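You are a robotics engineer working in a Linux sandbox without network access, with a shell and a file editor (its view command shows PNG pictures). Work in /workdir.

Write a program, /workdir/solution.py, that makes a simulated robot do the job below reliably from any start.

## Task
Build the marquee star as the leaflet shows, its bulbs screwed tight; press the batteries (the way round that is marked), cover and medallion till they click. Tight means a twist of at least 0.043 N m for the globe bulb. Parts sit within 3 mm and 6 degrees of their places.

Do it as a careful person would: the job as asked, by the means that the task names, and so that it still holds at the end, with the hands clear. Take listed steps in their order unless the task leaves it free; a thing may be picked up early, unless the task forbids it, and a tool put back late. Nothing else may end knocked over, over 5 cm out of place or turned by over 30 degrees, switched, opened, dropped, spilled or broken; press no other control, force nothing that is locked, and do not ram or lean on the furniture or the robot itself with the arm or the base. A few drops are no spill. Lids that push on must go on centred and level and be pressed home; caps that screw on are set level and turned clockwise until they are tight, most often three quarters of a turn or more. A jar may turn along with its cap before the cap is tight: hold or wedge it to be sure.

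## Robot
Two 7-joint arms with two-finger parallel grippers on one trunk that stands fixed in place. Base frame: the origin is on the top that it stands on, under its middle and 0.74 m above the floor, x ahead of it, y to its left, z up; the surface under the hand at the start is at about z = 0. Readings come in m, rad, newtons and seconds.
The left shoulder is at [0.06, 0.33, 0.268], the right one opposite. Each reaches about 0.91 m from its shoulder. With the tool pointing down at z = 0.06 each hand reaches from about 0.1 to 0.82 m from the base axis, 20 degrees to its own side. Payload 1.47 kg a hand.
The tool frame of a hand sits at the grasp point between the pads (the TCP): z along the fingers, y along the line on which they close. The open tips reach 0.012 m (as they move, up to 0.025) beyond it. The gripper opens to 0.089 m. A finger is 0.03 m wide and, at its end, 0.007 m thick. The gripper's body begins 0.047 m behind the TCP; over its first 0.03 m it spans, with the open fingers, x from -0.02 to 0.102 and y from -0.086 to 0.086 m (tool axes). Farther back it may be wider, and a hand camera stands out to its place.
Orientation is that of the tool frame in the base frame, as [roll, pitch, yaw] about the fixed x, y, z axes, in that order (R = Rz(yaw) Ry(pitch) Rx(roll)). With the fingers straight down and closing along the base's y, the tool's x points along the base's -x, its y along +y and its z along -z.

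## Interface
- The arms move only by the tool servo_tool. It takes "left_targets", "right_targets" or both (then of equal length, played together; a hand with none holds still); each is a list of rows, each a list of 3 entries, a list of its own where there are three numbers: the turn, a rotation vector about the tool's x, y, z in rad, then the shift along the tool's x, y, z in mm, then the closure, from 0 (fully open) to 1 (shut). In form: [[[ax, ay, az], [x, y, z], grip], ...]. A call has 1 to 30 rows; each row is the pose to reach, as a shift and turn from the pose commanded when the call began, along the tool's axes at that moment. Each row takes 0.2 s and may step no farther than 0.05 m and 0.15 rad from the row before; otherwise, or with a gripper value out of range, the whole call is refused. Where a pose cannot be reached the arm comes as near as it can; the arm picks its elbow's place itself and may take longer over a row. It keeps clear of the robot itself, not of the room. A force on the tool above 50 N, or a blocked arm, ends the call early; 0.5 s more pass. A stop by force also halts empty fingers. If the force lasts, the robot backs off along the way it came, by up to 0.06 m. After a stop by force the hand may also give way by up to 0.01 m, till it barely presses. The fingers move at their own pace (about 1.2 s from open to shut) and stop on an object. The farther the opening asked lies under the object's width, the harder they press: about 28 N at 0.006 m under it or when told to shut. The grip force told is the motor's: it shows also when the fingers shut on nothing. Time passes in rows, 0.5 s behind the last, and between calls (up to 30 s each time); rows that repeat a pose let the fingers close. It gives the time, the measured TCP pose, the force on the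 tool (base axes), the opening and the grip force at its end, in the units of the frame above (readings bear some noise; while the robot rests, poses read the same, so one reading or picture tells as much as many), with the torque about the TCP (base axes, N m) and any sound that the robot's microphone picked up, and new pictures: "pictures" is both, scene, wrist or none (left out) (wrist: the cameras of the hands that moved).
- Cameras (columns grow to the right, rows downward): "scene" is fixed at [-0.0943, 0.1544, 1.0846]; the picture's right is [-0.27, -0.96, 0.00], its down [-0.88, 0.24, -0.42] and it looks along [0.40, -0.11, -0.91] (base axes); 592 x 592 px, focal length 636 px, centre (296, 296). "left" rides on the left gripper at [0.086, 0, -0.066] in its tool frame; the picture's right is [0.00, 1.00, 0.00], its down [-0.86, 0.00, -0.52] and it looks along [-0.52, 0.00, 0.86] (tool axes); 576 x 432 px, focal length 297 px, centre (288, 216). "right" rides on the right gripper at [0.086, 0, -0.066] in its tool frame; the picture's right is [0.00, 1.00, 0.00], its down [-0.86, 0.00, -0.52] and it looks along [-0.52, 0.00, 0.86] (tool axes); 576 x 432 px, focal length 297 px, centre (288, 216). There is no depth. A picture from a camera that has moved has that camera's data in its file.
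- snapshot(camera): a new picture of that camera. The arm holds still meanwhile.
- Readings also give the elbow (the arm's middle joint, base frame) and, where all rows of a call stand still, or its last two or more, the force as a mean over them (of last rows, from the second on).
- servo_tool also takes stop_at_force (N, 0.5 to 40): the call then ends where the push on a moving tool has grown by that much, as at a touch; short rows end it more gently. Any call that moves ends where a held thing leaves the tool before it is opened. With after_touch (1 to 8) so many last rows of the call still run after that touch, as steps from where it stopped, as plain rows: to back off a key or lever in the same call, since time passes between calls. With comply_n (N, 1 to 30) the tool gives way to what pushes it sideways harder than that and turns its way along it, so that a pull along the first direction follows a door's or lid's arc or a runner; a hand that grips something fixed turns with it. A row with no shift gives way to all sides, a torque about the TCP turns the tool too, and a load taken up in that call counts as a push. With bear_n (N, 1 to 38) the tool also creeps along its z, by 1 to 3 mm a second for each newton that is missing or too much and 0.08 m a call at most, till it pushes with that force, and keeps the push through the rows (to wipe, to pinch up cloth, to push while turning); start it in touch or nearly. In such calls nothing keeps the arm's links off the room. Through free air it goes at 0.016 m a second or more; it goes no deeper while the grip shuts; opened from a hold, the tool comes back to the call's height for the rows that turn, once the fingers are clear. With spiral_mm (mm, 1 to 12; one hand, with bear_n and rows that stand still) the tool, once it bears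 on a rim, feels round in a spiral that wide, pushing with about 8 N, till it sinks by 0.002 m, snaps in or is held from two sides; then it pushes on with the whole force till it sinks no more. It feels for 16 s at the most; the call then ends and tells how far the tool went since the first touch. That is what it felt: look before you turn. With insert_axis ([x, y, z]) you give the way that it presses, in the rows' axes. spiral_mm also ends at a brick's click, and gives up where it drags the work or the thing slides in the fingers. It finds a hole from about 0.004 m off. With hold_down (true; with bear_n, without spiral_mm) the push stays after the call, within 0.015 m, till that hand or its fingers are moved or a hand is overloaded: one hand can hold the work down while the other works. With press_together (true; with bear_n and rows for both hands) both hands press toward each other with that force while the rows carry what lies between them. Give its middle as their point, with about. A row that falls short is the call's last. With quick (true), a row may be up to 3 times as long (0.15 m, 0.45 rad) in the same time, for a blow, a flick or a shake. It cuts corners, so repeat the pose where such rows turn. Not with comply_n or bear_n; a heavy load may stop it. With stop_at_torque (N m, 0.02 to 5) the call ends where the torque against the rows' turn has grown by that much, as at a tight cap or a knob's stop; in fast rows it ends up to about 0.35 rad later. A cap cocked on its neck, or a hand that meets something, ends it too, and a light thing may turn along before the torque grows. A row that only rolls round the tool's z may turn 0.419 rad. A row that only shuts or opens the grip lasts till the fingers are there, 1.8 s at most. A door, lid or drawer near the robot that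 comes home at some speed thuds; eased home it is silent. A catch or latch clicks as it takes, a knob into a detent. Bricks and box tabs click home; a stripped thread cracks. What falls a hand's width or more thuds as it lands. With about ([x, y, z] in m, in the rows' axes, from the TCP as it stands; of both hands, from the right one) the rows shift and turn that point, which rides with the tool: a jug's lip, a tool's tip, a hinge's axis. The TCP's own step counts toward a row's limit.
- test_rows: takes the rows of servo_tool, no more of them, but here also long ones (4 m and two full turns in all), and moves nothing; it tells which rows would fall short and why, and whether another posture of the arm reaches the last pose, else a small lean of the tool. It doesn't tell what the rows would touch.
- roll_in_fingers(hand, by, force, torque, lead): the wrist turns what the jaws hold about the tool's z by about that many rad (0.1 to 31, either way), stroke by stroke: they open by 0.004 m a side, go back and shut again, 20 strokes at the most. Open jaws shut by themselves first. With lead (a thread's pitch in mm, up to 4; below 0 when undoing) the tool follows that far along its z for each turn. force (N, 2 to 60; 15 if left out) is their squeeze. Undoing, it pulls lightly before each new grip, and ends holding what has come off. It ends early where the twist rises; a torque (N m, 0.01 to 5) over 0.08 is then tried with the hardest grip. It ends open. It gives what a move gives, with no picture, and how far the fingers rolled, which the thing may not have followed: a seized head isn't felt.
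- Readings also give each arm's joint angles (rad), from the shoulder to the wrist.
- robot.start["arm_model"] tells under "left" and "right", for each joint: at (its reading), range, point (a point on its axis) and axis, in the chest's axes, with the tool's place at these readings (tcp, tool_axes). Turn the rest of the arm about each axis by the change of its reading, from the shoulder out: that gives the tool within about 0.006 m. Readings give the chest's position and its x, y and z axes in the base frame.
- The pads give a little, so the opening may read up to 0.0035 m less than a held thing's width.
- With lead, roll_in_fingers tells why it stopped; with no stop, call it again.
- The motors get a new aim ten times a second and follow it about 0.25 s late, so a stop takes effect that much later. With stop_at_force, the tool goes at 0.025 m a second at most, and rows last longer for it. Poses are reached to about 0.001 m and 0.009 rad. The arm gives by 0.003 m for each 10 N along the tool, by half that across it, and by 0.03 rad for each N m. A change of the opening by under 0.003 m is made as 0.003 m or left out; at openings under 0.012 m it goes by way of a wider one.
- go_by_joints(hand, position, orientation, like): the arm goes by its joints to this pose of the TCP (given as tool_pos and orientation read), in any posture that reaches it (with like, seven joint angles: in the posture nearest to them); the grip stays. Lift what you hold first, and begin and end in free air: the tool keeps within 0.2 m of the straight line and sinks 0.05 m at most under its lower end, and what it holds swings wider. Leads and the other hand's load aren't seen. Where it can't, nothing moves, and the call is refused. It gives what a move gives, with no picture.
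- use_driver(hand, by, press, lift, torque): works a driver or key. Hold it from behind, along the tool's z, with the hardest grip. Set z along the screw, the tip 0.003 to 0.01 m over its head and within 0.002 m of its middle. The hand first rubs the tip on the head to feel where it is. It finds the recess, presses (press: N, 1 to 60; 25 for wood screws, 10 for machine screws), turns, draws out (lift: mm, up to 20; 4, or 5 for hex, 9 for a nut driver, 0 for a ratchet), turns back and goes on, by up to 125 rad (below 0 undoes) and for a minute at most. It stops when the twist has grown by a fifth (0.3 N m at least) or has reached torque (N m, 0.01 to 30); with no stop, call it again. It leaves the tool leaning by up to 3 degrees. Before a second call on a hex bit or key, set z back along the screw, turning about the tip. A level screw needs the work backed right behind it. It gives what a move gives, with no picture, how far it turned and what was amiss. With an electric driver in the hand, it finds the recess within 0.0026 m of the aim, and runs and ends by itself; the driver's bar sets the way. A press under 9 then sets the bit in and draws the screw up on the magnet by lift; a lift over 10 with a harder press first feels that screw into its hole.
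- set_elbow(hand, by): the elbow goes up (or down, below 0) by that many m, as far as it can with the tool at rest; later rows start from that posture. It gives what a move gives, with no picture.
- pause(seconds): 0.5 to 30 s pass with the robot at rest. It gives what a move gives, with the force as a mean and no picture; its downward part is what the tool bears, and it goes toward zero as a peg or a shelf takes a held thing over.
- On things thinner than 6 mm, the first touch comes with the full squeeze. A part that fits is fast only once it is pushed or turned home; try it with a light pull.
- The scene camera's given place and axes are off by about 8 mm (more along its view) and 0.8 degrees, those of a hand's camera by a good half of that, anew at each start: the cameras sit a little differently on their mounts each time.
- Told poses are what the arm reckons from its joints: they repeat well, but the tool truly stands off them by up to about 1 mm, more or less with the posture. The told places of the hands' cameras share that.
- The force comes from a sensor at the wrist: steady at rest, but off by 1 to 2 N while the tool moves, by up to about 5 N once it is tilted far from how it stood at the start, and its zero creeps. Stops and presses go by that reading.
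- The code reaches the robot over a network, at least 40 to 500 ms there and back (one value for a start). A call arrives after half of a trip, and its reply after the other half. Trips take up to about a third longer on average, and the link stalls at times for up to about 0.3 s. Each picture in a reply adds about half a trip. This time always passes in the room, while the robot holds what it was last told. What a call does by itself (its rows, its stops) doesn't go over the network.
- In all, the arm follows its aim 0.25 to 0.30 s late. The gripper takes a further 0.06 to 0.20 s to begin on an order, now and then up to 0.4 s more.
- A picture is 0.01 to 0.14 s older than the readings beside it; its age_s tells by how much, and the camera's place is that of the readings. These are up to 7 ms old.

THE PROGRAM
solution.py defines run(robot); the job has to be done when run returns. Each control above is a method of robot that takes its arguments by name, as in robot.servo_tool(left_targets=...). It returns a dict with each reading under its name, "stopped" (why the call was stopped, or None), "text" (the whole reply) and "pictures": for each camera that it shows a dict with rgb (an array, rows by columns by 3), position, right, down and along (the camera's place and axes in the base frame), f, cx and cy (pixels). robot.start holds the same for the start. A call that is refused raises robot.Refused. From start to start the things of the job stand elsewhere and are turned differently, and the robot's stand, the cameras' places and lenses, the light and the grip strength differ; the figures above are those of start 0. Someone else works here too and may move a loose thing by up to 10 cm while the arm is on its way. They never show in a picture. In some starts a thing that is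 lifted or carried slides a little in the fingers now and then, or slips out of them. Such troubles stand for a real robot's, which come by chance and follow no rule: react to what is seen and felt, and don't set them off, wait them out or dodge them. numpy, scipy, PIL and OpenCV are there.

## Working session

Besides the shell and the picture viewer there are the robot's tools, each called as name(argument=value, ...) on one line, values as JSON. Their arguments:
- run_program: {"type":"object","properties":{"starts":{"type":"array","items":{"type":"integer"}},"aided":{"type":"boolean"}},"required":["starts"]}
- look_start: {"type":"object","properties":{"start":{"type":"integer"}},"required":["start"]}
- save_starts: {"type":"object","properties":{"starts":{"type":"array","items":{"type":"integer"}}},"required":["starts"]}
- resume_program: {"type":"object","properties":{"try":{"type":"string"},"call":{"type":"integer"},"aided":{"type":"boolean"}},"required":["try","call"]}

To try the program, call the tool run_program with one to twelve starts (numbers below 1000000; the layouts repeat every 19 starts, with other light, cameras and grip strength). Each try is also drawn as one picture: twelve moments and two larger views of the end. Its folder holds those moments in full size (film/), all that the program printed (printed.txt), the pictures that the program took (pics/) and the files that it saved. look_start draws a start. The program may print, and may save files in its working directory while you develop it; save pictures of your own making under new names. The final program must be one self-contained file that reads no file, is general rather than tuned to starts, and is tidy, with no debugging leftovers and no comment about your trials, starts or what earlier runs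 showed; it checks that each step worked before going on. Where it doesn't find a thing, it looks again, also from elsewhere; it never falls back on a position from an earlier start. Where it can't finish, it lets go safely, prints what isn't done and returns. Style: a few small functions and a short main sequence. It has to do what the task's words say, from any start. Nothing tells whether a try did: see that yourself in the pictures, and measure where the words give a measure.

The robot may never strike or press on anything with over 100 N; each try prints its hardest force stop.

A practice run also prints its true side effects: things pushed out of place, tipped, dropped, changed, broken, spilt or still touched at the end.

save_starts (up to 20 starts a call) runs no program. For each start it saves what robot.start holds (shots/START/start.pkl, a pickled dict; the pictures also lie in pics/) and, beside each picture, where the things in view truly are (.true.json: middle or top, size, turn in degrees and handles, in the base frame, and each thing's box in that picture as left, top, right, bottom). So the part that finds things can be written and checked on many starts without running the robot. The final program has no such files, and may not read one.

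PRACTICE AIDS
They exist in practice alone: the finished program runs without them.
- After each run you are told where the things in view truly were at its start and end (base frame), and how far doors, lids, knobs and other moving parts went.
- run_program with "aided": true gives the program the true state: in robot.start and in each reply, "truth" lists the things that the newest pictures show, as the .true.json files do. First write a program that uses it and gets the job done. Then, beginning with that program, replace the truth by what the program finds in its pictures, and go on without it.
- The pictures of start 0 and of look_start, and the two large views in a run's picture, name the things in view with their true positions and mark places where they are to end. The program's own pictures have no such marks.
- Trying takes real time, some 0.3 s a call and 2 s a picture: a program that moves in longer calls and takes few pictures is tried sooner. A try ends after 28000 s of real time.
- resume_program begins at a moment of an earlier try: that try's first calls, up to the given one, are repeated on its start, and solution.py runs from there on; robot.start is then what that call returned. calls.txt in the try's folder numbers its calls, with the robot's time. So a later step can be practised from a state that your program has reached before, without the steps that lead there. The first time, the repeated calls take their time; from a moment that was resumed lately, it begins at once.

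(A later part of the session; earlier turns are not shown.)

```bash
cd /workdir && ls && wc -l src/*.py dev/*.py && cat src/a_geometry.py src/b_arm.py
```

```text
dev
pics
runs
shots
solution.py
src
start0
tmp
  125 src/a_geometry.py
  161 src/b_arm.py
  208 src/c_parts.py
  203 src/d_vision.py
  146 src/e_plan.py
  227 src/f_world.py
  161 src/g_handling.py
  146 src/h_job.py
   45 dev/base0.py
    5 dev/build.py
   32 dev/exp0.py
   18 dev/fake.py
   60 dev/hooks.py
   33 dev/kin0.py
   30 dev/lib.py
   12 dev/main_survey.py
   23 dev/rec.py
   29 dev/replay.py
   63 dev/vis0.py
 1727 total
"""Builds the marquee star: batteries, cover, face, five bulbs, medallion.

Lengths are in metres and angles in radians. A pose is a 4 x 4 matrix; most functions take stacks of them.
"""
from dataclasses import dataclass, field, replace

import cv2
import numpy as np
from numpy.linalg import inv, norm
from scipy import ndimage
from scipy.spatial import ConvexHull, KDTree
from scipy.spatial.distance import cdist
from scipy.spatial.transform import Rotation


class Setback(Exception):
    """A step did not work out; it may be tried again."""


# ---------------------------------------------------------------- geometry

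def vectors(x=0.0, y=0.0, z=0.0):
    return np.stack(np.broadcast_arrays(x, y, z), -1).astype(float)


def frame(position=(0, 0, 0), rotvec=(0, 0, 0)):
    position, rotvec = np.broadcast_arrays(np.asarray(position, float), np.asarray(rotvec, float))
    pose = np.zeros(position.shape[:-1] + (4, 4))
    pose[..., :3, :3] = Rotation.from_rotvec(np.array(rotvec).reshape(-1, 3)).as_matrix().reshape(pose[..., :3, :3].shape)
    pose[..., :3, 3] = position
    pose[..., 3, 3] = 1
    return pose


def shift(x=0.0, y=0.0, z=0.0):
    return frame(vectors(x, y, z))


def turn(x=0.0, y=0.0, z=0.0):
    return frame(rotvec=vectors(x, y, z))


def spot(pose):
    return pose[..., :3, 3]


def rotvec(pose):
    return Rotation.from_matrix(pose[..., :3, :3]).as_rotvec()


def heading(pose):
    return np.arctan2(pose[..., 1, 0], pose[..., 0, 0])


def slant(pose):
    """How far the pose's z is from pointing straight down."""
    return np.arccos(np.clip(-pose[..., 2, 2], -1, 1))


def apply(pose, points):
    return points @ np.swapaxes(pose[..., :3, :3], -1, -2) + pose[..., None, :3, 3]


def combine(*stacks):
    """Every product of one pose from each stack."""
    poses = np.eye(4)[None]
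    for stack in stacks:
        poses = (poses[:, None] @ np.reshape(stack, (-1, 4, 4))).reshape(-1, 4, 4)
    return poses


def between(start, goal, count):
    """Poses at even steps on the straight way to the goal."""
    step, parts = inv(start) @ goal, np.arange(1, count + 1)[:, None] / count
    return start @ frame(parts * spot(step), parts * rotvec(step))


def apart(pose, others, lever=0.03):
    """The distance between poses, with a turn counted at the end of a lever."""
    step = inv(pose) @ others
    return np.hypot(norm(spot(step), axis=-1), lever * norm(rotvec(step), axis=-1))


def unit(vector):
    return vector / np.maximum(norm(vector, axis=-1, keepdims=True), 1e-12)


def around(count):
    return np.arange(count) * 2 * np.pi / count


def ring(radius, z, count=24):
    return vectors(radius * np.cos(around(count)), radius * np.sin(around(count)), z)


def star(outer, inner, z):
    return ring(np.array([outer, inner] * 5), z, 10)


def rectangle(half_x, half_y, z):
    return vectors(half_x * np.array([1, -1, -1, 1]), half_y * np.array([1, 1, -1, -1]), z)


def grid(x, y, z):
    return vectors(*np.meshgrid(x, y, z)).reshape(-1, 3)


def sheet(half_x, half_y, z, step=0.006):
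    return grid(*(np.linspace(-half, half, int(2 * half / step) + 2) for half in (half_x, half_y)), z)


def sides(corners, step):
    """Points along a closed polygon, and its direction at each."""
    points, directions = [], []
    for start, end in zip(corners, np.roll(corners, -1, 0)):
        count = max(1, round(norm(end - start) / step))
        points.append(start + np.outer((np.arange(count) + 0.5) / count, end - start))
        directions.append(np.tile(unit(end - start), (count, 1)))
    return np.vstack(points), np.vstack(directions)


def spheres(points, radius=0.0):
    return np.c_[points, np.broadcast_to(radius, len(points))]


# ---------------------------------------------------------------- the robot

FULL_OPENING = 0.0887
DOWN = turn(y=np.pi)
CAMERA = frame((0.086, 0, -0.066), (0, -0.541, 0))
PARKED = np.array([0.45, 0.0, 0, 0.8, 0, 1.2, 0])
LINK_RADII = np.array([.11, .08, .065, .065, .065, .07, .065, .06, .06, .06, .055, .05, .06, .06])
POST = np.vstack([spheres(ring(0.035, 0.025, 12) - (0.01, 0, 0), 0.025),
                  spheres(sheet(0.085, 0.012, 0.085, 0.015) - (0.028, 0, 0), 0.022),
                  spheres(np.linspace((-0.015, 0, 0.12), (-0.17, 0, 0.85), 26), 0.035)])


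def fingertip(opening):
    """How far the fingertips reach beyond the TCP; the fingers swing on a parallelogram."""
    return np.sqrt(0.055 ** 2 - (opening / 2 - 0.0089) ** 2) - 0.0297


def hand_boxes(opening):
    """The hand as boxes (lowest corner, highest corner) on its +y side; it is symmetric."""
    tip, pad = fingertip(opening), opening / 2
    return np.array([[(-.016, pad, tip - .02), (.016, pad + .008, tip)],
                     [(-.016, pad, tip - .036), (.016, pad + .014, tip - .02)],
                     [(-.018, pad, tip - .049), (.018, pad + .025, tip - .036)],
                     [(-.02, pad, tip - .1), (.02, pad + .04, tip - .049)],
                     [(-.03, -.055, -.077), (.04, .055, -.047)],
                     [(-.045, -.06, -.15), (.045, .06, -.077)],
                     [(0, -.025, -.105), (.105, .025, -.047)]])


def corners(boxes):
    both = np.concatenate([boxes, boxes * (1, -1, 1)])
    return np.array([grid(*box.T) for box in both])


class Chain:
    """Kinematics of one arm."""

    def __init__(self, model, chest):
        self.zero = np.array(model["at"])
        self.limits = np.array(model["range"])
        self.points = apply(chest, np.array(model["point"]))
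        self.axes = unit(np.array(model["axis"])) @ chest[:3, :3].T
        self.tool = chest @ frame(model["tcp"], Rotation.from_matrix(np.array(model["tool_axes"]).T).as_rotvec())
        self.shoulder, self.roll_sense = self.points[0], np.sign(self.axes[6] @ self.tool[:3, 2])

    def forward(self, joints):
        """Tool poses, and a point on and the axis of each joint."""
        pose, points, axes = np.tile(np.eye(4), (len(joints), 1, 1)), [], []
        for point, axis, angle in zip(self.points, self.axes, (joints - self.zero).T[..., None, None]):
            points.append(pose[:, :3, :3] @ point + spot(pose))
            axes.append(pose[:, :3, :3] @ axis)
            cross = np.cross(np.eye(3), axis)
            pose[:, :3, :3] = pose[:, :3, :3] @ (np.eye(3) + np.sin(angle) * cross + (1 - np.cos(angle)) * (cross @ cross))
            pose[:, :3, 3] = points[-1] - pose[:, :3, :3] @ point
        return pose @ self.tool, np.stack(points, 1), np.stack(axes, 1)

    def solve(self, poses, seeds):
        """Joint angles near the seeds, and whether they reach the poses."""
        joints, low, high = seeds.copy(), self.limits[:, 0] + 0.06, self.limits[:, 1] - 0.06
        low[3] = 0.55
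        for damping in np.geomspace(3e-3, 1e-5, 22):
            tool, points, axes = self.forward(joints)
            error = np.c_[spot(poses) - spot(tool), 0.3 * (poses[:, :3, 2] - tool[:, :3, 2])]
            jacobian = np.concatenate([np.cross(axes, spot(tool)[:, None] - points),
                                       0.3 * np.cross(axes, tool[:, None, :3, 2])], -1)
            square = jacobian.transpose(0, 2, 1) @ jacobian + damping * np.eye(6)
            step = (jacobian @ np.linalg.solve(square, error[..., None]))[..., 0]
            joints = np.clip(joints + step / np.maximum(1, abs(step).max(1, keepdims=True) / 0.5), low, high)
        roll = heading(inv(tool) @ poses) * self.roll_sense
        joints[:, 6] = (joints[:, 6] + roll + np.pi) % (2 * np.pi) - np.pi
        return joints, (norm(error, axis=1) < 1e-3) & (abs(joints[:, 6]) < high[6])

    def seeds(self, poses, swivel):
        wrist = spot(poses @ shift(z=-0.25)) - self.shoulder
        joints = np.tile([swivel, -0.3, -swivel, 2.1, 0, 0.9, 0], (len(poses), 1))
        joints[:, 0] += self.axes[0, 2] * np.arctan2(wrist[:, 1], wrist[:, 0])
        return joints

    def strain(self, joints):
        """A cost for postures that are near a joint's end, stretched out or low at the elbow."""
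        room = np.minimum(joints - self.limits[:, 0], self.limits[:, 1] - joints)
        room[:, 3] = np.minimum(room[:, 3], joints[:, 3] - 0.55)
        drop = 0.3 - (self.forward(joints)[1][:, 3, 2] - self.shoulder[2])
        return (np.maximum(0, 1 - room / 0.4) ** 2).sum(1) + 0.1 * joints[:, 2] ** 2 + 0.03 * joints[:, 4] ** 2 + drop

    def links(self, joints):
        """Centres of the spheres (LINK_RADII) that hold the links from the shoulder to the flange, and the elbow's sides."""
        tool, points, axes = self.forward(joints)
        knots = np.stack([points[:, 0], points[:, 3], points[:, 5], points[:, 6], spot(tool @ shift(z=-0.19))], 1)
        place = np.array([0, .25, .5, .75, 1, 1.2, 1.4, 1.6, 1.8, 2, 3, 4])
        weights = np.maximum(0, 1 - abs(place[:, None] - np.arange(5)))
        elbow = points[:, 3:4] + np.array([[-0.075], [0.075]]) * axes[:, 3:4]
        return np.concatenate([weights @ knots, elbow], 1)


class Arm:
    """One arm: its commands and its latest readings."""

    def __init__(self, robot, name):
        self.robot, self.name = robot, name
        chest = frame(robot.start["chest position"],
                      Rotation.from_matrix(np.array(robot.start["chest axes"]).T).as_rotvec())
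        self.chain = Chain(robot.start["arm_model"][name], chest)
        column = np.linspace(self.chain.shoulder * (1, 1, 0), self.chain.shoulder, 9)
        self.pedestal = np.vstack([spheres(column, 0.055), spheres(ring(0.06, 0, 16) + column[0], 0.012)])
        self.mount, self.doubt = np.eye(4), 0.008
        self.load, self.hold = None, None
        self.read(robot.start)
        self.aim, self.opening = self.pose, self.width

    def read(self, reply):
        self.reply = reply
        self.pose = frame(reply[self.name + "_tool_pos"],
                          Rotation.from_euler("xyz", reply[self.name + "_orientation"]).as_rotvec())
        self.joints = np.array(reply[self.name + "_joint angles"])
        self.width = reply[self.name + "_gripper_width"]

    def body(self, joints):
        hand = apply(self.chain.forward(joints[None])[0][0], vectors(z=(-0.13, -0.08, -0.03)))
        return np.vstack([self.pedestal, spheres(self.chain.links(joints[None])[0], LINK_RADII), spheres(hand, 0.1)])

    def play(self, poses, **options):
        """Plays one row for each pose; returns why the rows were stopped, if they were."""
        closure = float(np.clip(1 - self.opening / FULL_OPENING, 0, 1))
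        rows = [[list(rotvec(step)), list(spot(step) * 1000), closure] for step in inv(self.aim) @ poses]
        self.read(self.robot.servo_tool(**{self.name + "_targets": rows}, **options))
        way = np.vstack([between(start, goal, 10) for start, goal in zip([self.aim, *poses], poses)])
        if "bear_n" in options:
            way = way @ shift(z=spot(inv(way[-1]) @ self.pose)[2])
        self.aim = way[apart(self.pose, way, 0.1).argmin()] if self.reply["stopped"] else way[-1]
        if apart(self.aim, self.pose, 0.15) > 0.005:
            self.aim = self.pose
        return self.reply["stopped"]

    def move(self, goal, pace=0.025, **options):
        step = inv(self.aim) @ goal
        count = max(norm(spot(step)) / pace, norm(rotvec(step)) / 0.12)
        return self.play(between(self.aim, goal, int(np.clip(np.ceil(count), 1, 30))), **options)

    def reach(self, goal, **options):
        stopped = self.move(goal, **options)
        if stopped or apart(goal, self.pose) > 0.004:
            raise Setback(f"the {self.name} hand did not get there: {stopped}")

    def set_opening(self, opening):
        self.opening = opening
        self.play(self.aim[None])

    def swing(self, joints):
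        goal = self.chain.forward(joints[None])[0][0]
        self.read(self.robot.go_by_joints(hand=self.name, position=list(spot(goal)), like=list(joints),
                                          orientation=list(Rotation.from_matrix(goal[:3, :3]).as_euler("xyz"))))
        self.aim = self.pose if self.reply["stopped"] else goal
        if self.reply["stopped"]:
            raise Setback(f"the {self.name} arm was stopped: {self.reply['stopped']}")

    def holds(self):
        """Whether the opening is still that of the thing that was picked up."""
        return self.load is not None and abs(self.width - self.load.kind.width) < 0.003
```

```bash
cd /workdir && cat src/c_parts.py src/d_vision.py
```

```text
# ---------------------------------------------------------------- the parts

@dataclass(eq=False)
class Kind:
    name: str
    solid: np.ndarray        # spheres that fill it
    probes: list             # (colour, whether it should show, points) groups that tell it; the first is its middle
    step: float              # how finely to search for it
    turns: np.ndarray        # the headings to try in a search
    edges: object = None     # gives (points, directions, colour that is stronger inside) groups for an eye point
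    twins: np.ndarray = field(default_factory=lambda: np.eye(4)[None])  # turns that leave its outline as it is
    marks: tuple = ()        # probes that tell the twins apart
    height: float = 0.0      # of its origin over what it rests on
    width: float = 0.0       # where it is gripped
    tips: float = 0.0        # how high the fingertips end there, in its own frame


RED, BLUE, DARKER = np.array([1, 0, 0]), np.array([0, 0, 1]), np.array([0, -1, 0])
FIFTHS = turn(z=around(5))
SOCKETS = ring(0.072, 0, 5)
HOLES = np.array([(-.0665, .03, 0), (0, .03, 0), (.0665, .03, 0), (-.0333, -.03, 0), (.0333, -.03, 0)])
STANDS = frame(HOLES + (0, 0, 0.046), (0, np.pi, 0))
GLOBE = 0.02


def copies(points, places):
    return (points + places[:, None]).reshape(-1, 3)


def circle(radius, z, places=np.zeros((1, 3)), count=24):
    """Edge points of level circles; a negative radius makes holes."""
    return copies(ring(abs(radius), z, count), places), np.tile(np.cross((0, 0, radius), ring(1, 0, count)), (len(places), 1))


def silhouette(points, eye, step=0.003):
    """The outline of the convex hull of the points as it is seen from the eye."""
    sight = unit(points.mean(0) - eye)
    across = unit(np.cross(sight, (0.3, 0.5, 0.1)))
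    rays = (points - eye) / ((points - eye) @ sight)[:, None]
    return sides(points[ConvexHull(rays @ np.c_[across, np.cross(across, sight)]).vertices], step)


def shell_edges(eye):
    return [(*sides(star(0.1345, 0.0677, 0.042), 0.006), RED)]


def face_edges(eye):
    return [(*sides(star(0.125, 0.063, 0.0025), 0.006), BLUE), (*circle(-0.011, 0.0025, SOCKETS, 12), BLUE)]


def holder_edges(eye):
    return [(*sides(rectangle(0.095, 0.055, 0.019), 0.008), RED), (*circle(-0.0065, 0.019, HOLES, 12), RED)]


def cover_edges(eye):
    skirts = [np.vstack([rectangle(0.029, 0.0012, 0.016), rectangle(0.029, 0.0003, 0)]) + (0, y, 0) for y in (-0.0278, 0.0278)]
    shapes = [rectangle(0.029, 0.029, 0.016), *skirts]
    shapes[0] = np.vstack([shapes[0], shapes[0] - (0, 0, 0.002)])
    groups = []
    for shape in shapes:
        points, directions = silhouette(shape, eye, 0.002)
        for other in (other for other in shapes if other is not shape):
            rim, along = silhouette(other, eye, 1)
            shown = ((points - eye) @ unit(np.cross(rim - eye, along)).T).max(1) > 0.0005
            points, directions = points[shown], directions[shown]
        groups.append((points, directions, DARKER))
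    return groups


def medallion_edges(eye):
    body = np.vstack([ring(0.0207, 0, 48), ring(0.0207, 0.021, 48)])
    return [(*silhouette(body, eye), None), (*silhouette(np.vstack([ring(0.0115, 0.025, 36), ring(0.0115, 0.023, 36)]), eye), RED)]


def battery_edges(eye):
    bands = [apply(turn(y=np.pi / 2), ring(0.007, x)) for x in (-0.025, 0.0238, 0.0095)]
    groups = [(*silhouette(np.vstack(bands[:2]), eye), None)]
    for band in bands:
        outward = band * (0, 1, 1)
        shown = (unit(outward) * unit(eye - band)).sum(1) > 0.25
        groups.append((band[shown], np.cross((1, 0, 0), outward[shown]), None))
    return groups


def globe_edges(eye):
    sight, sine = unit(eye), GLOBE / norm(eye)
    across = unit(np.cross(sight, (0.3, 0.5, 0.1)))
    outward = ring(1, 0, 48) @ np.array([across, np.cross(sight, across), sight])
    return [(GLOBE * (outward * np.sqrt(1 - sine ** 2) + sight * sine), np.cross(sight, outward), None)]


def bulb_edges(eye):
    [(limb, around_limb, _)] = globe_edges(eye)
    stem, along = silhouette(np.vstack([ring(0.0054, 0.024), ring(0.0054, 0.0368), ring(0.003, 0.04)]), eye, 0.001)
    shown = beside_globe(stem, eye) & (stem[:, 2] > 0.0255)
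    round_part = limb[:, 2] < 0.015
    return [(limb[round_part], around_limb[round_part], None), (stem[shown], along[shown], None)]


def beside_globe(points, eye):
    """Whether points, given from the globe's middle, are not behind it."""
    return (norm(np.cross(unit(points - eye), eye), axis=-1) > GLOBE + 0.001) | (points @ eye > 0)


def leaflet_plane(across, up):
    points = grid(0, across, up)
    return points + vectors(x=0.55 * points[:, 2])


LEAFLET = Kind(
    "leaflet",
    spheres(np.vstack([leaflet_plane(np.linspace(-.205, .205, 29), np.linspace(.005, .26, 20)),
                       grid(np.linspace(0.01, 0.19, 13), (-0.205, 0.205), 0),
                       grid(0.19, (-0.205, 0.205), np.linspace(0, 0.05, 5))]), 0.008),
    [("table", False, ring(0.02, 0.02, 4)),
     ("white", True, leaflet_plane(np.linspace(-0.2, 0.2, 9), 0.007)),
     ("white", True, leaflet_plane((-0.203, 0.203), np.linspace(0.02, 0.25, 5))),
     ("table", False, leaflet_plane(np.linspace(-0.18, 0.18, 4), (0.05, 0.15, 0.24))),
     ("table", True, grid(-0.012, np.linspace(-0.2, 0.2, 9), 0)),
     ("table", True, leaflet_plane((-0.225, 0.225), (0.0, 0.015)))],
    0.02, around(36))
SHELL = Kind(
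    "shell",
    spheres(np.vstack([*(sides(star(0.133, 0.0665, z), 0.005)[0] for z in (0.041, 0.027, 0.013)),
                       star(0.1335, 0.066, 0.041), copies(ring(0.0085, 0.035, 10), SOCKETS),
                       copies(ring(0.0135, 0.027, 14), SOCKETS)]), 0.001),
    [("table", False, ring(0.05, 0.03, 10)),
     ("gold", True, sides(star(0.1305, 0.066, 0.042), 0.03)[0]),
     ("table", False, ring(0.12, 0.042, 5)),
     ("table", True, sides(star(0.155, 0.08, 0.042), 0.03)[0])],
    0.012, around(50)[:10], shell_edges, FIFTHS,
    marks=(("red", True, grid((-0.015, 0.015), (-0.0145, -0.012, -0.0095), 0.007)),))
FACE = Kind(
    "face",
    spheres(np.vstack([*(sides(star(0.125 * part, 0.063 * part, 0.002), 0.007)[0] for part in np.linspace(0.3, 1, 8)),
                       star(0.125, 0.063, 0.002), ring(0.013, 0.019, 12)])),
    [("white", True, ring(0.035, 0.003, 8)),
     ("white", True, sides(star(0.112, 0.056, 0.003), 0.04)[0]),
     ("white", False, sides(star(0.14, 0.071, 0.003), 0.04)[0]),
     ("white", False, copies(ring(0.005, 0.002, 3), SOCKETS))],
    0.01, around(50)[:10], face_edges, FIFTHS, width=0.026, tips=0.005)
HOLDER = Kind(
    "holder", spheres(sheet(0.095, 0.055, 0.019)),
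    [("wood", True, ring(0.018, 0.019, 6)),
     ("wood", True, sides(rectangle(0.089, 0.049, 0.019), 0.03)[0]),
     ("wood", False, sides(rectangle(0.106, 0.066, 0.012), 0.03)[0])],
    0.008, around(48)[:24], holder_edges, turn(z=around(2)),
    marks=(("wood", False, copies(ring(0.003, 0.019, 3), HOLES)),))
REST = Kind(
    "battery rest", spheres(sheet(0.035, 0.04, 0.004)),
    [("table", False, ring(0.02, 0.004, 6)),
     ("wood", True, grid((-.028, -.014, 0, .014, .028), (-.036, -.005, .005, .036), .004)),
     ("table", True, sides(rectangle(0.042, 0.047, 0.002), 0.02)[0])],
    0.007, around(24)[:12])
BATTERY = Kind(
    "battery", spheres(vectors(x=np.linspace(-0.018, 0.018, 7)), 0.007),
    [("blue", True, ring(0.003, 0.003, 4)),
     ("blue", True, grid(np.linspace(-0.021, 0.005, 5), (-0.0045, 0, 0.0045), 0.002)),
     ("red", True, grid((0.012, 0.021), (-0.0045, 0.0045), 0.002)),
     ("blue", False, sides(rectangle(0.031, 0.011, 0), 0.01)[0])],
    0.003, around(36), battery_edges, height=0.007, width=0.0138, tips=-0.0045)
COVER = Kind(
    "cover", spheres(np.vstack([sheet(0.029, 0.029, 0.016), sides(rectangle(0.029, 0.029, 0), 0.006)[0]])),
    [("dark", True, ring(0.015, 0.016, 6)),
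     ("dark", True, sides(rectangle(0.025, 0.025, 0.016), 0.01)[0]),
     ("dark", True, rectangle(0.026, 0.026, 0.016)),
     ("dark", False, sides(rectangle(0.037, 0.037, 0.01), 0.012)[0])],
    0.005, around(32)[:8], cover_edges, width=0.0577, tips=0.005)
MEDALLION = Kind(
    "medallion", spheres(np.vstack([*(ring(0.021, z) for z in (0, 0.011, 0.022)), ring(0.011, 0.025, 12)])),
    [("blue", True, ring(0.0175, 0.022, 12)),
     ("warm", True, ring(0.008, 0.025, 8)),
     ("blue", False, ring(0.031, 0.012, 12))],
    0.004, around(1), medallion_edges, width=0.0413, tips=0.009)
BULB = Kind(
    "bulb", spheres(vectors(z=(0, 0.021, 0.028, 0.035)), (GLOBE, 0.008, 0.006, 0.006)),
    [("cream", True, ring(0.008, 0, 6)),
     ("cream", True, ring(0.016, 0, 12)),
     ("cream", False, ring(0.027, 0, 16))],
    0.005, around(1), bulb_edges, height=GLOBE, width=0.0393)
GLOBE_ALONE = replace(BULB, edges=globe_edges)

# Where the parts lie in the shell before they are pressed or screwed home, in the order of the leaflet.
SEATS = {BATTERY: shift(x=(-0.015, 0.015), z=0.018) @ turn(z=-np.pi / 2),
         COVER: shift(z=(0.0102,)) @ turn(z=np.pi / 2),
         FACE: shift(z=(0.028,)),
         BULB: frame(SOCKETS + (0, 0, 0.066), (0, np.pi, 0)),
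         MEDALLION: shift(z=(0.036,))}


class Thing:
    """A thing in the room, with the parts that have been mounted on it."""

    def __init__(self, kind, pose):
        self.kind, self.pose = kind, pose
        self.shape, self.marks, self.parts = kind.solid, list(kind.marks), []

    def solid(self):
        return spheres(apply(self.pose, self.shape[:, :3]), self.shape[:, 3])

    def mount(self, kind, seat):
        self.parts.append((kind, seat))
        self.shape = np.vstack([self.shape, Thing(kind, seat).solid()])

    def seats(self, kind):
        return [seat for mounted, seat in self.parts if mounted is kind]


# ---------------------------------------------------------------- seeing

def ramp(value, off, on):
    return np.clip((value - off) / (on - off), 0, 1)


def balanced(rgb):
    """The picture, scaled so that the green table top has one fixed colour."""
    image = rgb.astype(np.float32) + 4
    pixels = cv2.blur(image, (5, 5))[::4, ::4].reshape(-1, 3)
    green = (pixels[:, 1] > 1.12 * pixels[:, 0]) & (pixels[:, 1] > 1.05 * pixels[:, 2]) & (pixels[:, 1] > 33)
    table = np.median(pixels[green], 0) if green.mean() > 0.01 else np.float32((70, 91, 77))
    return image / table * np.float32((0.77, 1, 0.85))


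def colours(image):
    """How well each pixel matches each named colour, from 0 to 1."""
    red, green, blue = cv2.split(cv2.GaussianBlur(image, (0, 0), 0.7))
    u, v, light = np.log(red / green), np.log(blue / green), np.maximum(red, green)
    pale = ramp(u, -0.13, -0.06) * ramp(u, 0.17, 0.12)
    return {"table": ramp(u, -0.1, -0.17) * ramp(v, 0.05, -0.03) * ramp(v, -0.5, -0.35),
            "white": pale * ramp(v, -0.18, -0.11) * ramp(v, 0.15, 0.08) * ramp(light, 1.0, 1.4),
            "cream": pale * ramp(v, -0.5, -0.38) * ramp(v, -0.07, -0.14) * ramp(light, 0.7, 1.0),
            "wood": ramp(u, 0.1, 0.16) * ramp(v, -0.62, -0.5) * ramp(v, -0.1, -0.18) * ramp(light, 0.95, 1.25),
            "gold": ramp(u, -0.1, 0.02) * ramp(v, -0.33, -0.5),
            "warm": ramp(u, -0.02, 0.06) * ramp(v, -0.1, -0.25),
            "dark": ramp(u, -0.15, -0.07) * ramp(v, -0.25, -0.12) * ramp(v, 0.2, 0.1) * ramp(light, 1.2, 0.95),
            "blue": ramp(v, 0.04, 0.13) * ramp(u, 0.4, 0.25) * ramp(light, 1.6, 1.25),
            "red": ramp(u, 0.35, 0.6) * ramp(v, -0.45, -0.25)}


class View:
    """A hand camera's picture, with the pixels that the robot itself or the leaflet covers."""

    def __init__(self, picture, arm):
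        axes = np.array([picture["right"], picture["down"], picture["along"]]).T
        self.told = frame(picture["position"], Rotation.from_matrix(axes).as_rotvec())
        self.arm, self.tool = arm, arm.pose
        self.focal, self.centre = picture["f"], np.array([picture["cx"], picture["cy"]]) - 0.5
        self.image = balanced(picture["rgb"])
        self.colours = colours(self.image)
        self.open = np.zeros(self.image.shape[:2], np.uint8)
        self.open[2:-2, 2:-2] = 1
        fingers = hand_boxes(arm.width)[:4] + arm.doubt * np.array([[-1], [1]])
        for box in corners(fingers):
            self.hide(apply(self.tool, box))

    @property
    def camera(self):
        return self.told @ self.arm.mount

    def pixels(self, local):
        """Where points that are given in the camera's frame lie in the picture."""
        return local[..., :2] / np.maximum(local[..., 2:], 0.005) * self.focal + self.centre

    def hide(self, points):
        outline = cv2.convexHull(self.pixels(apply(inv(self.camera), points)).clip(-9e3, 9e3).astype(np.int32))
        cv2.fillConvexPoly(self.open, outline, 0)

    def hide_spheres(self, balls):
        local = apply(inv(self.camera), balls[:, :3])
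        for centre, pixel, radius in zip(local, self.pixels(local), balls[:, 3]):
            if centre[2] > radius + 0.01 and abs(pixel).max() < 2000:
                size = self.focal * radius / centre[2] * (norm(centre) / centre[2]) ** 0.5
                cv2.circle(self.open, (round(pixel[0]), round(pixel[1])), round(size), 0, -1)

    def index(self, pixels):
        height, width = self.open.shape
        return np.clip(pixels[..., 1] + 0.5, 0, height - 1).astype(int), np.clip(pixels[..., 0] + 0.5, 0, width - 1).astype(int)

    def probe(self, colour, points):
        """The colour's strength at points of the room, and the weight of each: 0 where it can't be seen."""
        local = (points - spot(self.camera)) @ self.camera[:3, :3]
        index = self.index(self.pixels(local))
        return self.colours[colour][index], self.open[index] * (0.2 / np.maximum(local[..., 2], 0.1)) ** 2

    def edges(self, kind, pose, reach):
        """Finds a model's edges (posed in the camera's frame): model points, pixels found and edge normals."""
        found, steps = [], np.arange(-reach - 2, reach + 2.1, 0.5)
        for points, directions, inside in kind.edges(spot(inv(pose))):
            pixels = self.pixels(apply(pose, points))
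            along = unit(self.pixels(apply(pose, points + 1e-4 * unit(directions))) - pixels)
            normals = np.c_[-along[:, 1], along[:, 0]]
            strips = (pixels[:, None, None] + normals[:, None, None] * steps[:, None]
                      + along[:, None, None] * np.array([-1, 0, 1])[:, None, None])
            profiles = np.stack([ndimage.map_coordinates(channel, [strips[..., 1], strips[..., 0]], order=1).mean(1)
                                 for channel in cv2.split(self.image)], -1)
            slopes = -2 * ndimage.gaussian_filter1d(profiles, 1.2, axis=1, order=1)
            strength = norm(slopes, axis=2) / 1.7 if inside is None else slopes @ inside
            rows, peak = np.arange(len(points)), (strength * np.exp(-(steps / reach) ** 2 / 2))[:, 3:-3].argmax(1) + 3
            peak = peak + (strength[rows, peak + 1] > strength[rows, peak]) - (strength[rows, peak - 1] > strength[rows, peak])
            before, top, after = (strength[rows, peak + k] for k in (-1, 0, 1))
            offsets = steps[peak] + 0.25 * np.clip((before - after) / np.minimum(before - 2 * top + after, -1e-6), -1, 1)
            edge = pixels + normals * offsets[:, None]
            shown = (self.open[self.index(pixels)] & self.open[self.index(edge)]) > 0
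            edge[(top < 0.035) | (top < before) | (top < after)] = np.nan
            found.append((points[shown], edge[shown], normals[shown]))
        return [np.vstack(part) for part in zip(*found)]


HEIGHTS = np.linspace(-1, 1, 2000)
DIRECTIONS = vectors(*np.sqrt(1 - HEIGHTS ** 2) * [f(2.39996 * np.arange(2000)) for f in (np.cos, np.sin)], HEIGHTS)


def share(views, colour, points):
    """The colour's strength at the points over all views; 0.5 where no view shows them."""
    strength, weight = np.swapaxes([view.probe(colour, points) for view in views], 0, 1)
    return ((strength * weight).sum(0) + 0.005) / (weight.sum(0) + 0.01)


def likeness(views, probes, poses):
    """How well the pictures match the probes at each pose, from 0 to 1."""
    total = 1.0
    for colour, present, points in probes:
        strength = share(views, colour, apply(poses, points)).mean(-1)
        total = total * (0.05 + 0.95 * (strength if present else 1 - strength))
    return total ** (1 / len(probes))


def nudged(pose, axes, change):
    """The pose after shifts and turns (six numbers) along the given axes, about its own origin."""
    pivot = frame(spot(pose), rotvec(axes))
    return pivot @ frame(change[..., :3], change[..., 3:6]) @ inv(pivot) @ pose


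def settle(views, probes, pose, spread, axes=np.eye(4)):
    """Climbs to the nearby pose that matches the probes best; returns it and its likeness."""
    random, spread = np.random.default_rng(0), np.asarray(spread, float)
    middle, width = np.zeros(6), np.ones(6)
    for _ in range(6):
        trials = np.vstack([middle, middle + width * random.normal(size=(300, 6))]) * (spread > 0)
        scores = likeness(views, probes, nudged(pose, axes, trials * spread))
        best = trials[np.argsort(0.004 * (trials ** 2).sum(1) - scores)[:30]]
        middle, width = best.mean(0), best.std(0) + 0.03
    pose = nudged(pose, axes, middle * spread)
    return pose, likeness(views, probes, pose)


def search(views, kind, places, count=1):
    """The best poses of a kind of thing over the places, apart from each other, each with its likeness."""
    middle = likeness(views, kind.probes[:1], frame(places))
    poses = combine(frame(places[np.argsort(-middle)[:np.clip((middle > 0.55).sum(), 1, 2500)]]), turn(z=kind.turns))
    scores = np.concatenate([likeness(views, kind.probes, part) for part in np.array_split(poses, len(poses) // 4000 + 1)])
    spread = (kind.step, kind.step, 0, 0, 0, np.diff(kind.turns).max(initial=0) / 2)
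    found = []
    while len(found) < count + 2 and scores.max() > 0.3:
        start = poses[scores.argmax()]
        pose, score = settle(views, kind.probes, start, spread)
        if all(norm(spot(pose) - spot(other)) > 0.025 for other, _ in found):
            found.append((pose, score))
        scores[cdist(spot(poses), [spot(start), spot(pose)]).min(1) < 0.02] = 0
    return sorted(found, key=lambda entry: -entry[1])


def fit_edges(views, kind, posed, spread, reaches):
    """Finds the unknowns for which the model, posed(unknowns) in each camera's frame, lies on the edges.

    Returns them and the share of the edge points in sight that agree.
    """
    spread = np.asarray(spread, float)
    unknowns = np.zeros(len(spread))
    for reach in reaches:
        found = [view.edges(kind, pose, reach) for view, pose in zip(views, posed(unknowns * spread))]

        def misses(values):
            return np.nan_to_num(np.concatenate([((view.pixels(apply(pose, points)) - pixels) * normals).sum(1)
                                                 for view, pose, (points, pixels, normals)
                                                 in zip(views, posed(values * spread), found)]), nan=99)

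        miss = misses(unknowns)
        slopes = np.array([misses(unknowns + 0.01 * step) - miss for step in np.eye(len(spread))]).T / 0.01
        step = np.zeros(len(spread))
        for _ in range(5):
            weighted = slopes.T / (1 + ((miss + slopes @ step) / (0.25 * reach)) ** 2) ** 2 / 0.7 ** 2
            step = -np.linalg.solve(weighted @ slopes + np.eye(len(spread)), weighted @ miss + unknowns)
        unknowns = unknowns + step
    return unknowns * spread, (abs(misses(unknowns)) < 1).sum() / max(len(miss), 25)


def refine(views, kind, pose, spread, axes=np.eye(4), reaches=(7, 5, 3, 2, 2)):
    change, support = fit_edges(views, kind, lambda change: [inv(view.camera) @ nudged(pose, axes, change) for view in views],
                                spread, reaches)
    return nudged(pose, axes, change), support


def pointing(position, direction):
    """A bulb's pose: z along its stem, y level."""
    return frame(position) @ turn(z=np.arctan2(direction[1], direction[0])) @ turn(y=np.arccos(np.clip(direction[2], -1, 1)))


def stem_direction(views, centre):
    """The direction in which the pictures show a brass stem at the globe."""
    directions = DIRECTIONS[(DIRECTIONS[:, 2] > -0.72) & (DIRECTIONS[:, 2] < 0.5)]
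    stems = directions[:, None] * np.array([0.027, 0.03, 0.033, 0.036, 0.039])[:, None]
    beyond = directions[:, None] * np.array([0.046, 0.052])[:, None]
    score = -0.3 * abs(directions[:, 2] + 0.39) * 0.1
    for view in views:
        for points, gain, neutral in ((stems, 1, 0.3), (beyond, -1, 0), (stems * 0.5, -0.3, 0)):
            strength, weight = view.probe("gold", centre + points)
            score = score + gain * ((strength - neutral) * weight * beside_globe(points, spot(view.camera) - centre)).sum(1)
    return unit(directions[score >= score.max() - 0.08 * abs(score.max())].mean(0))
```

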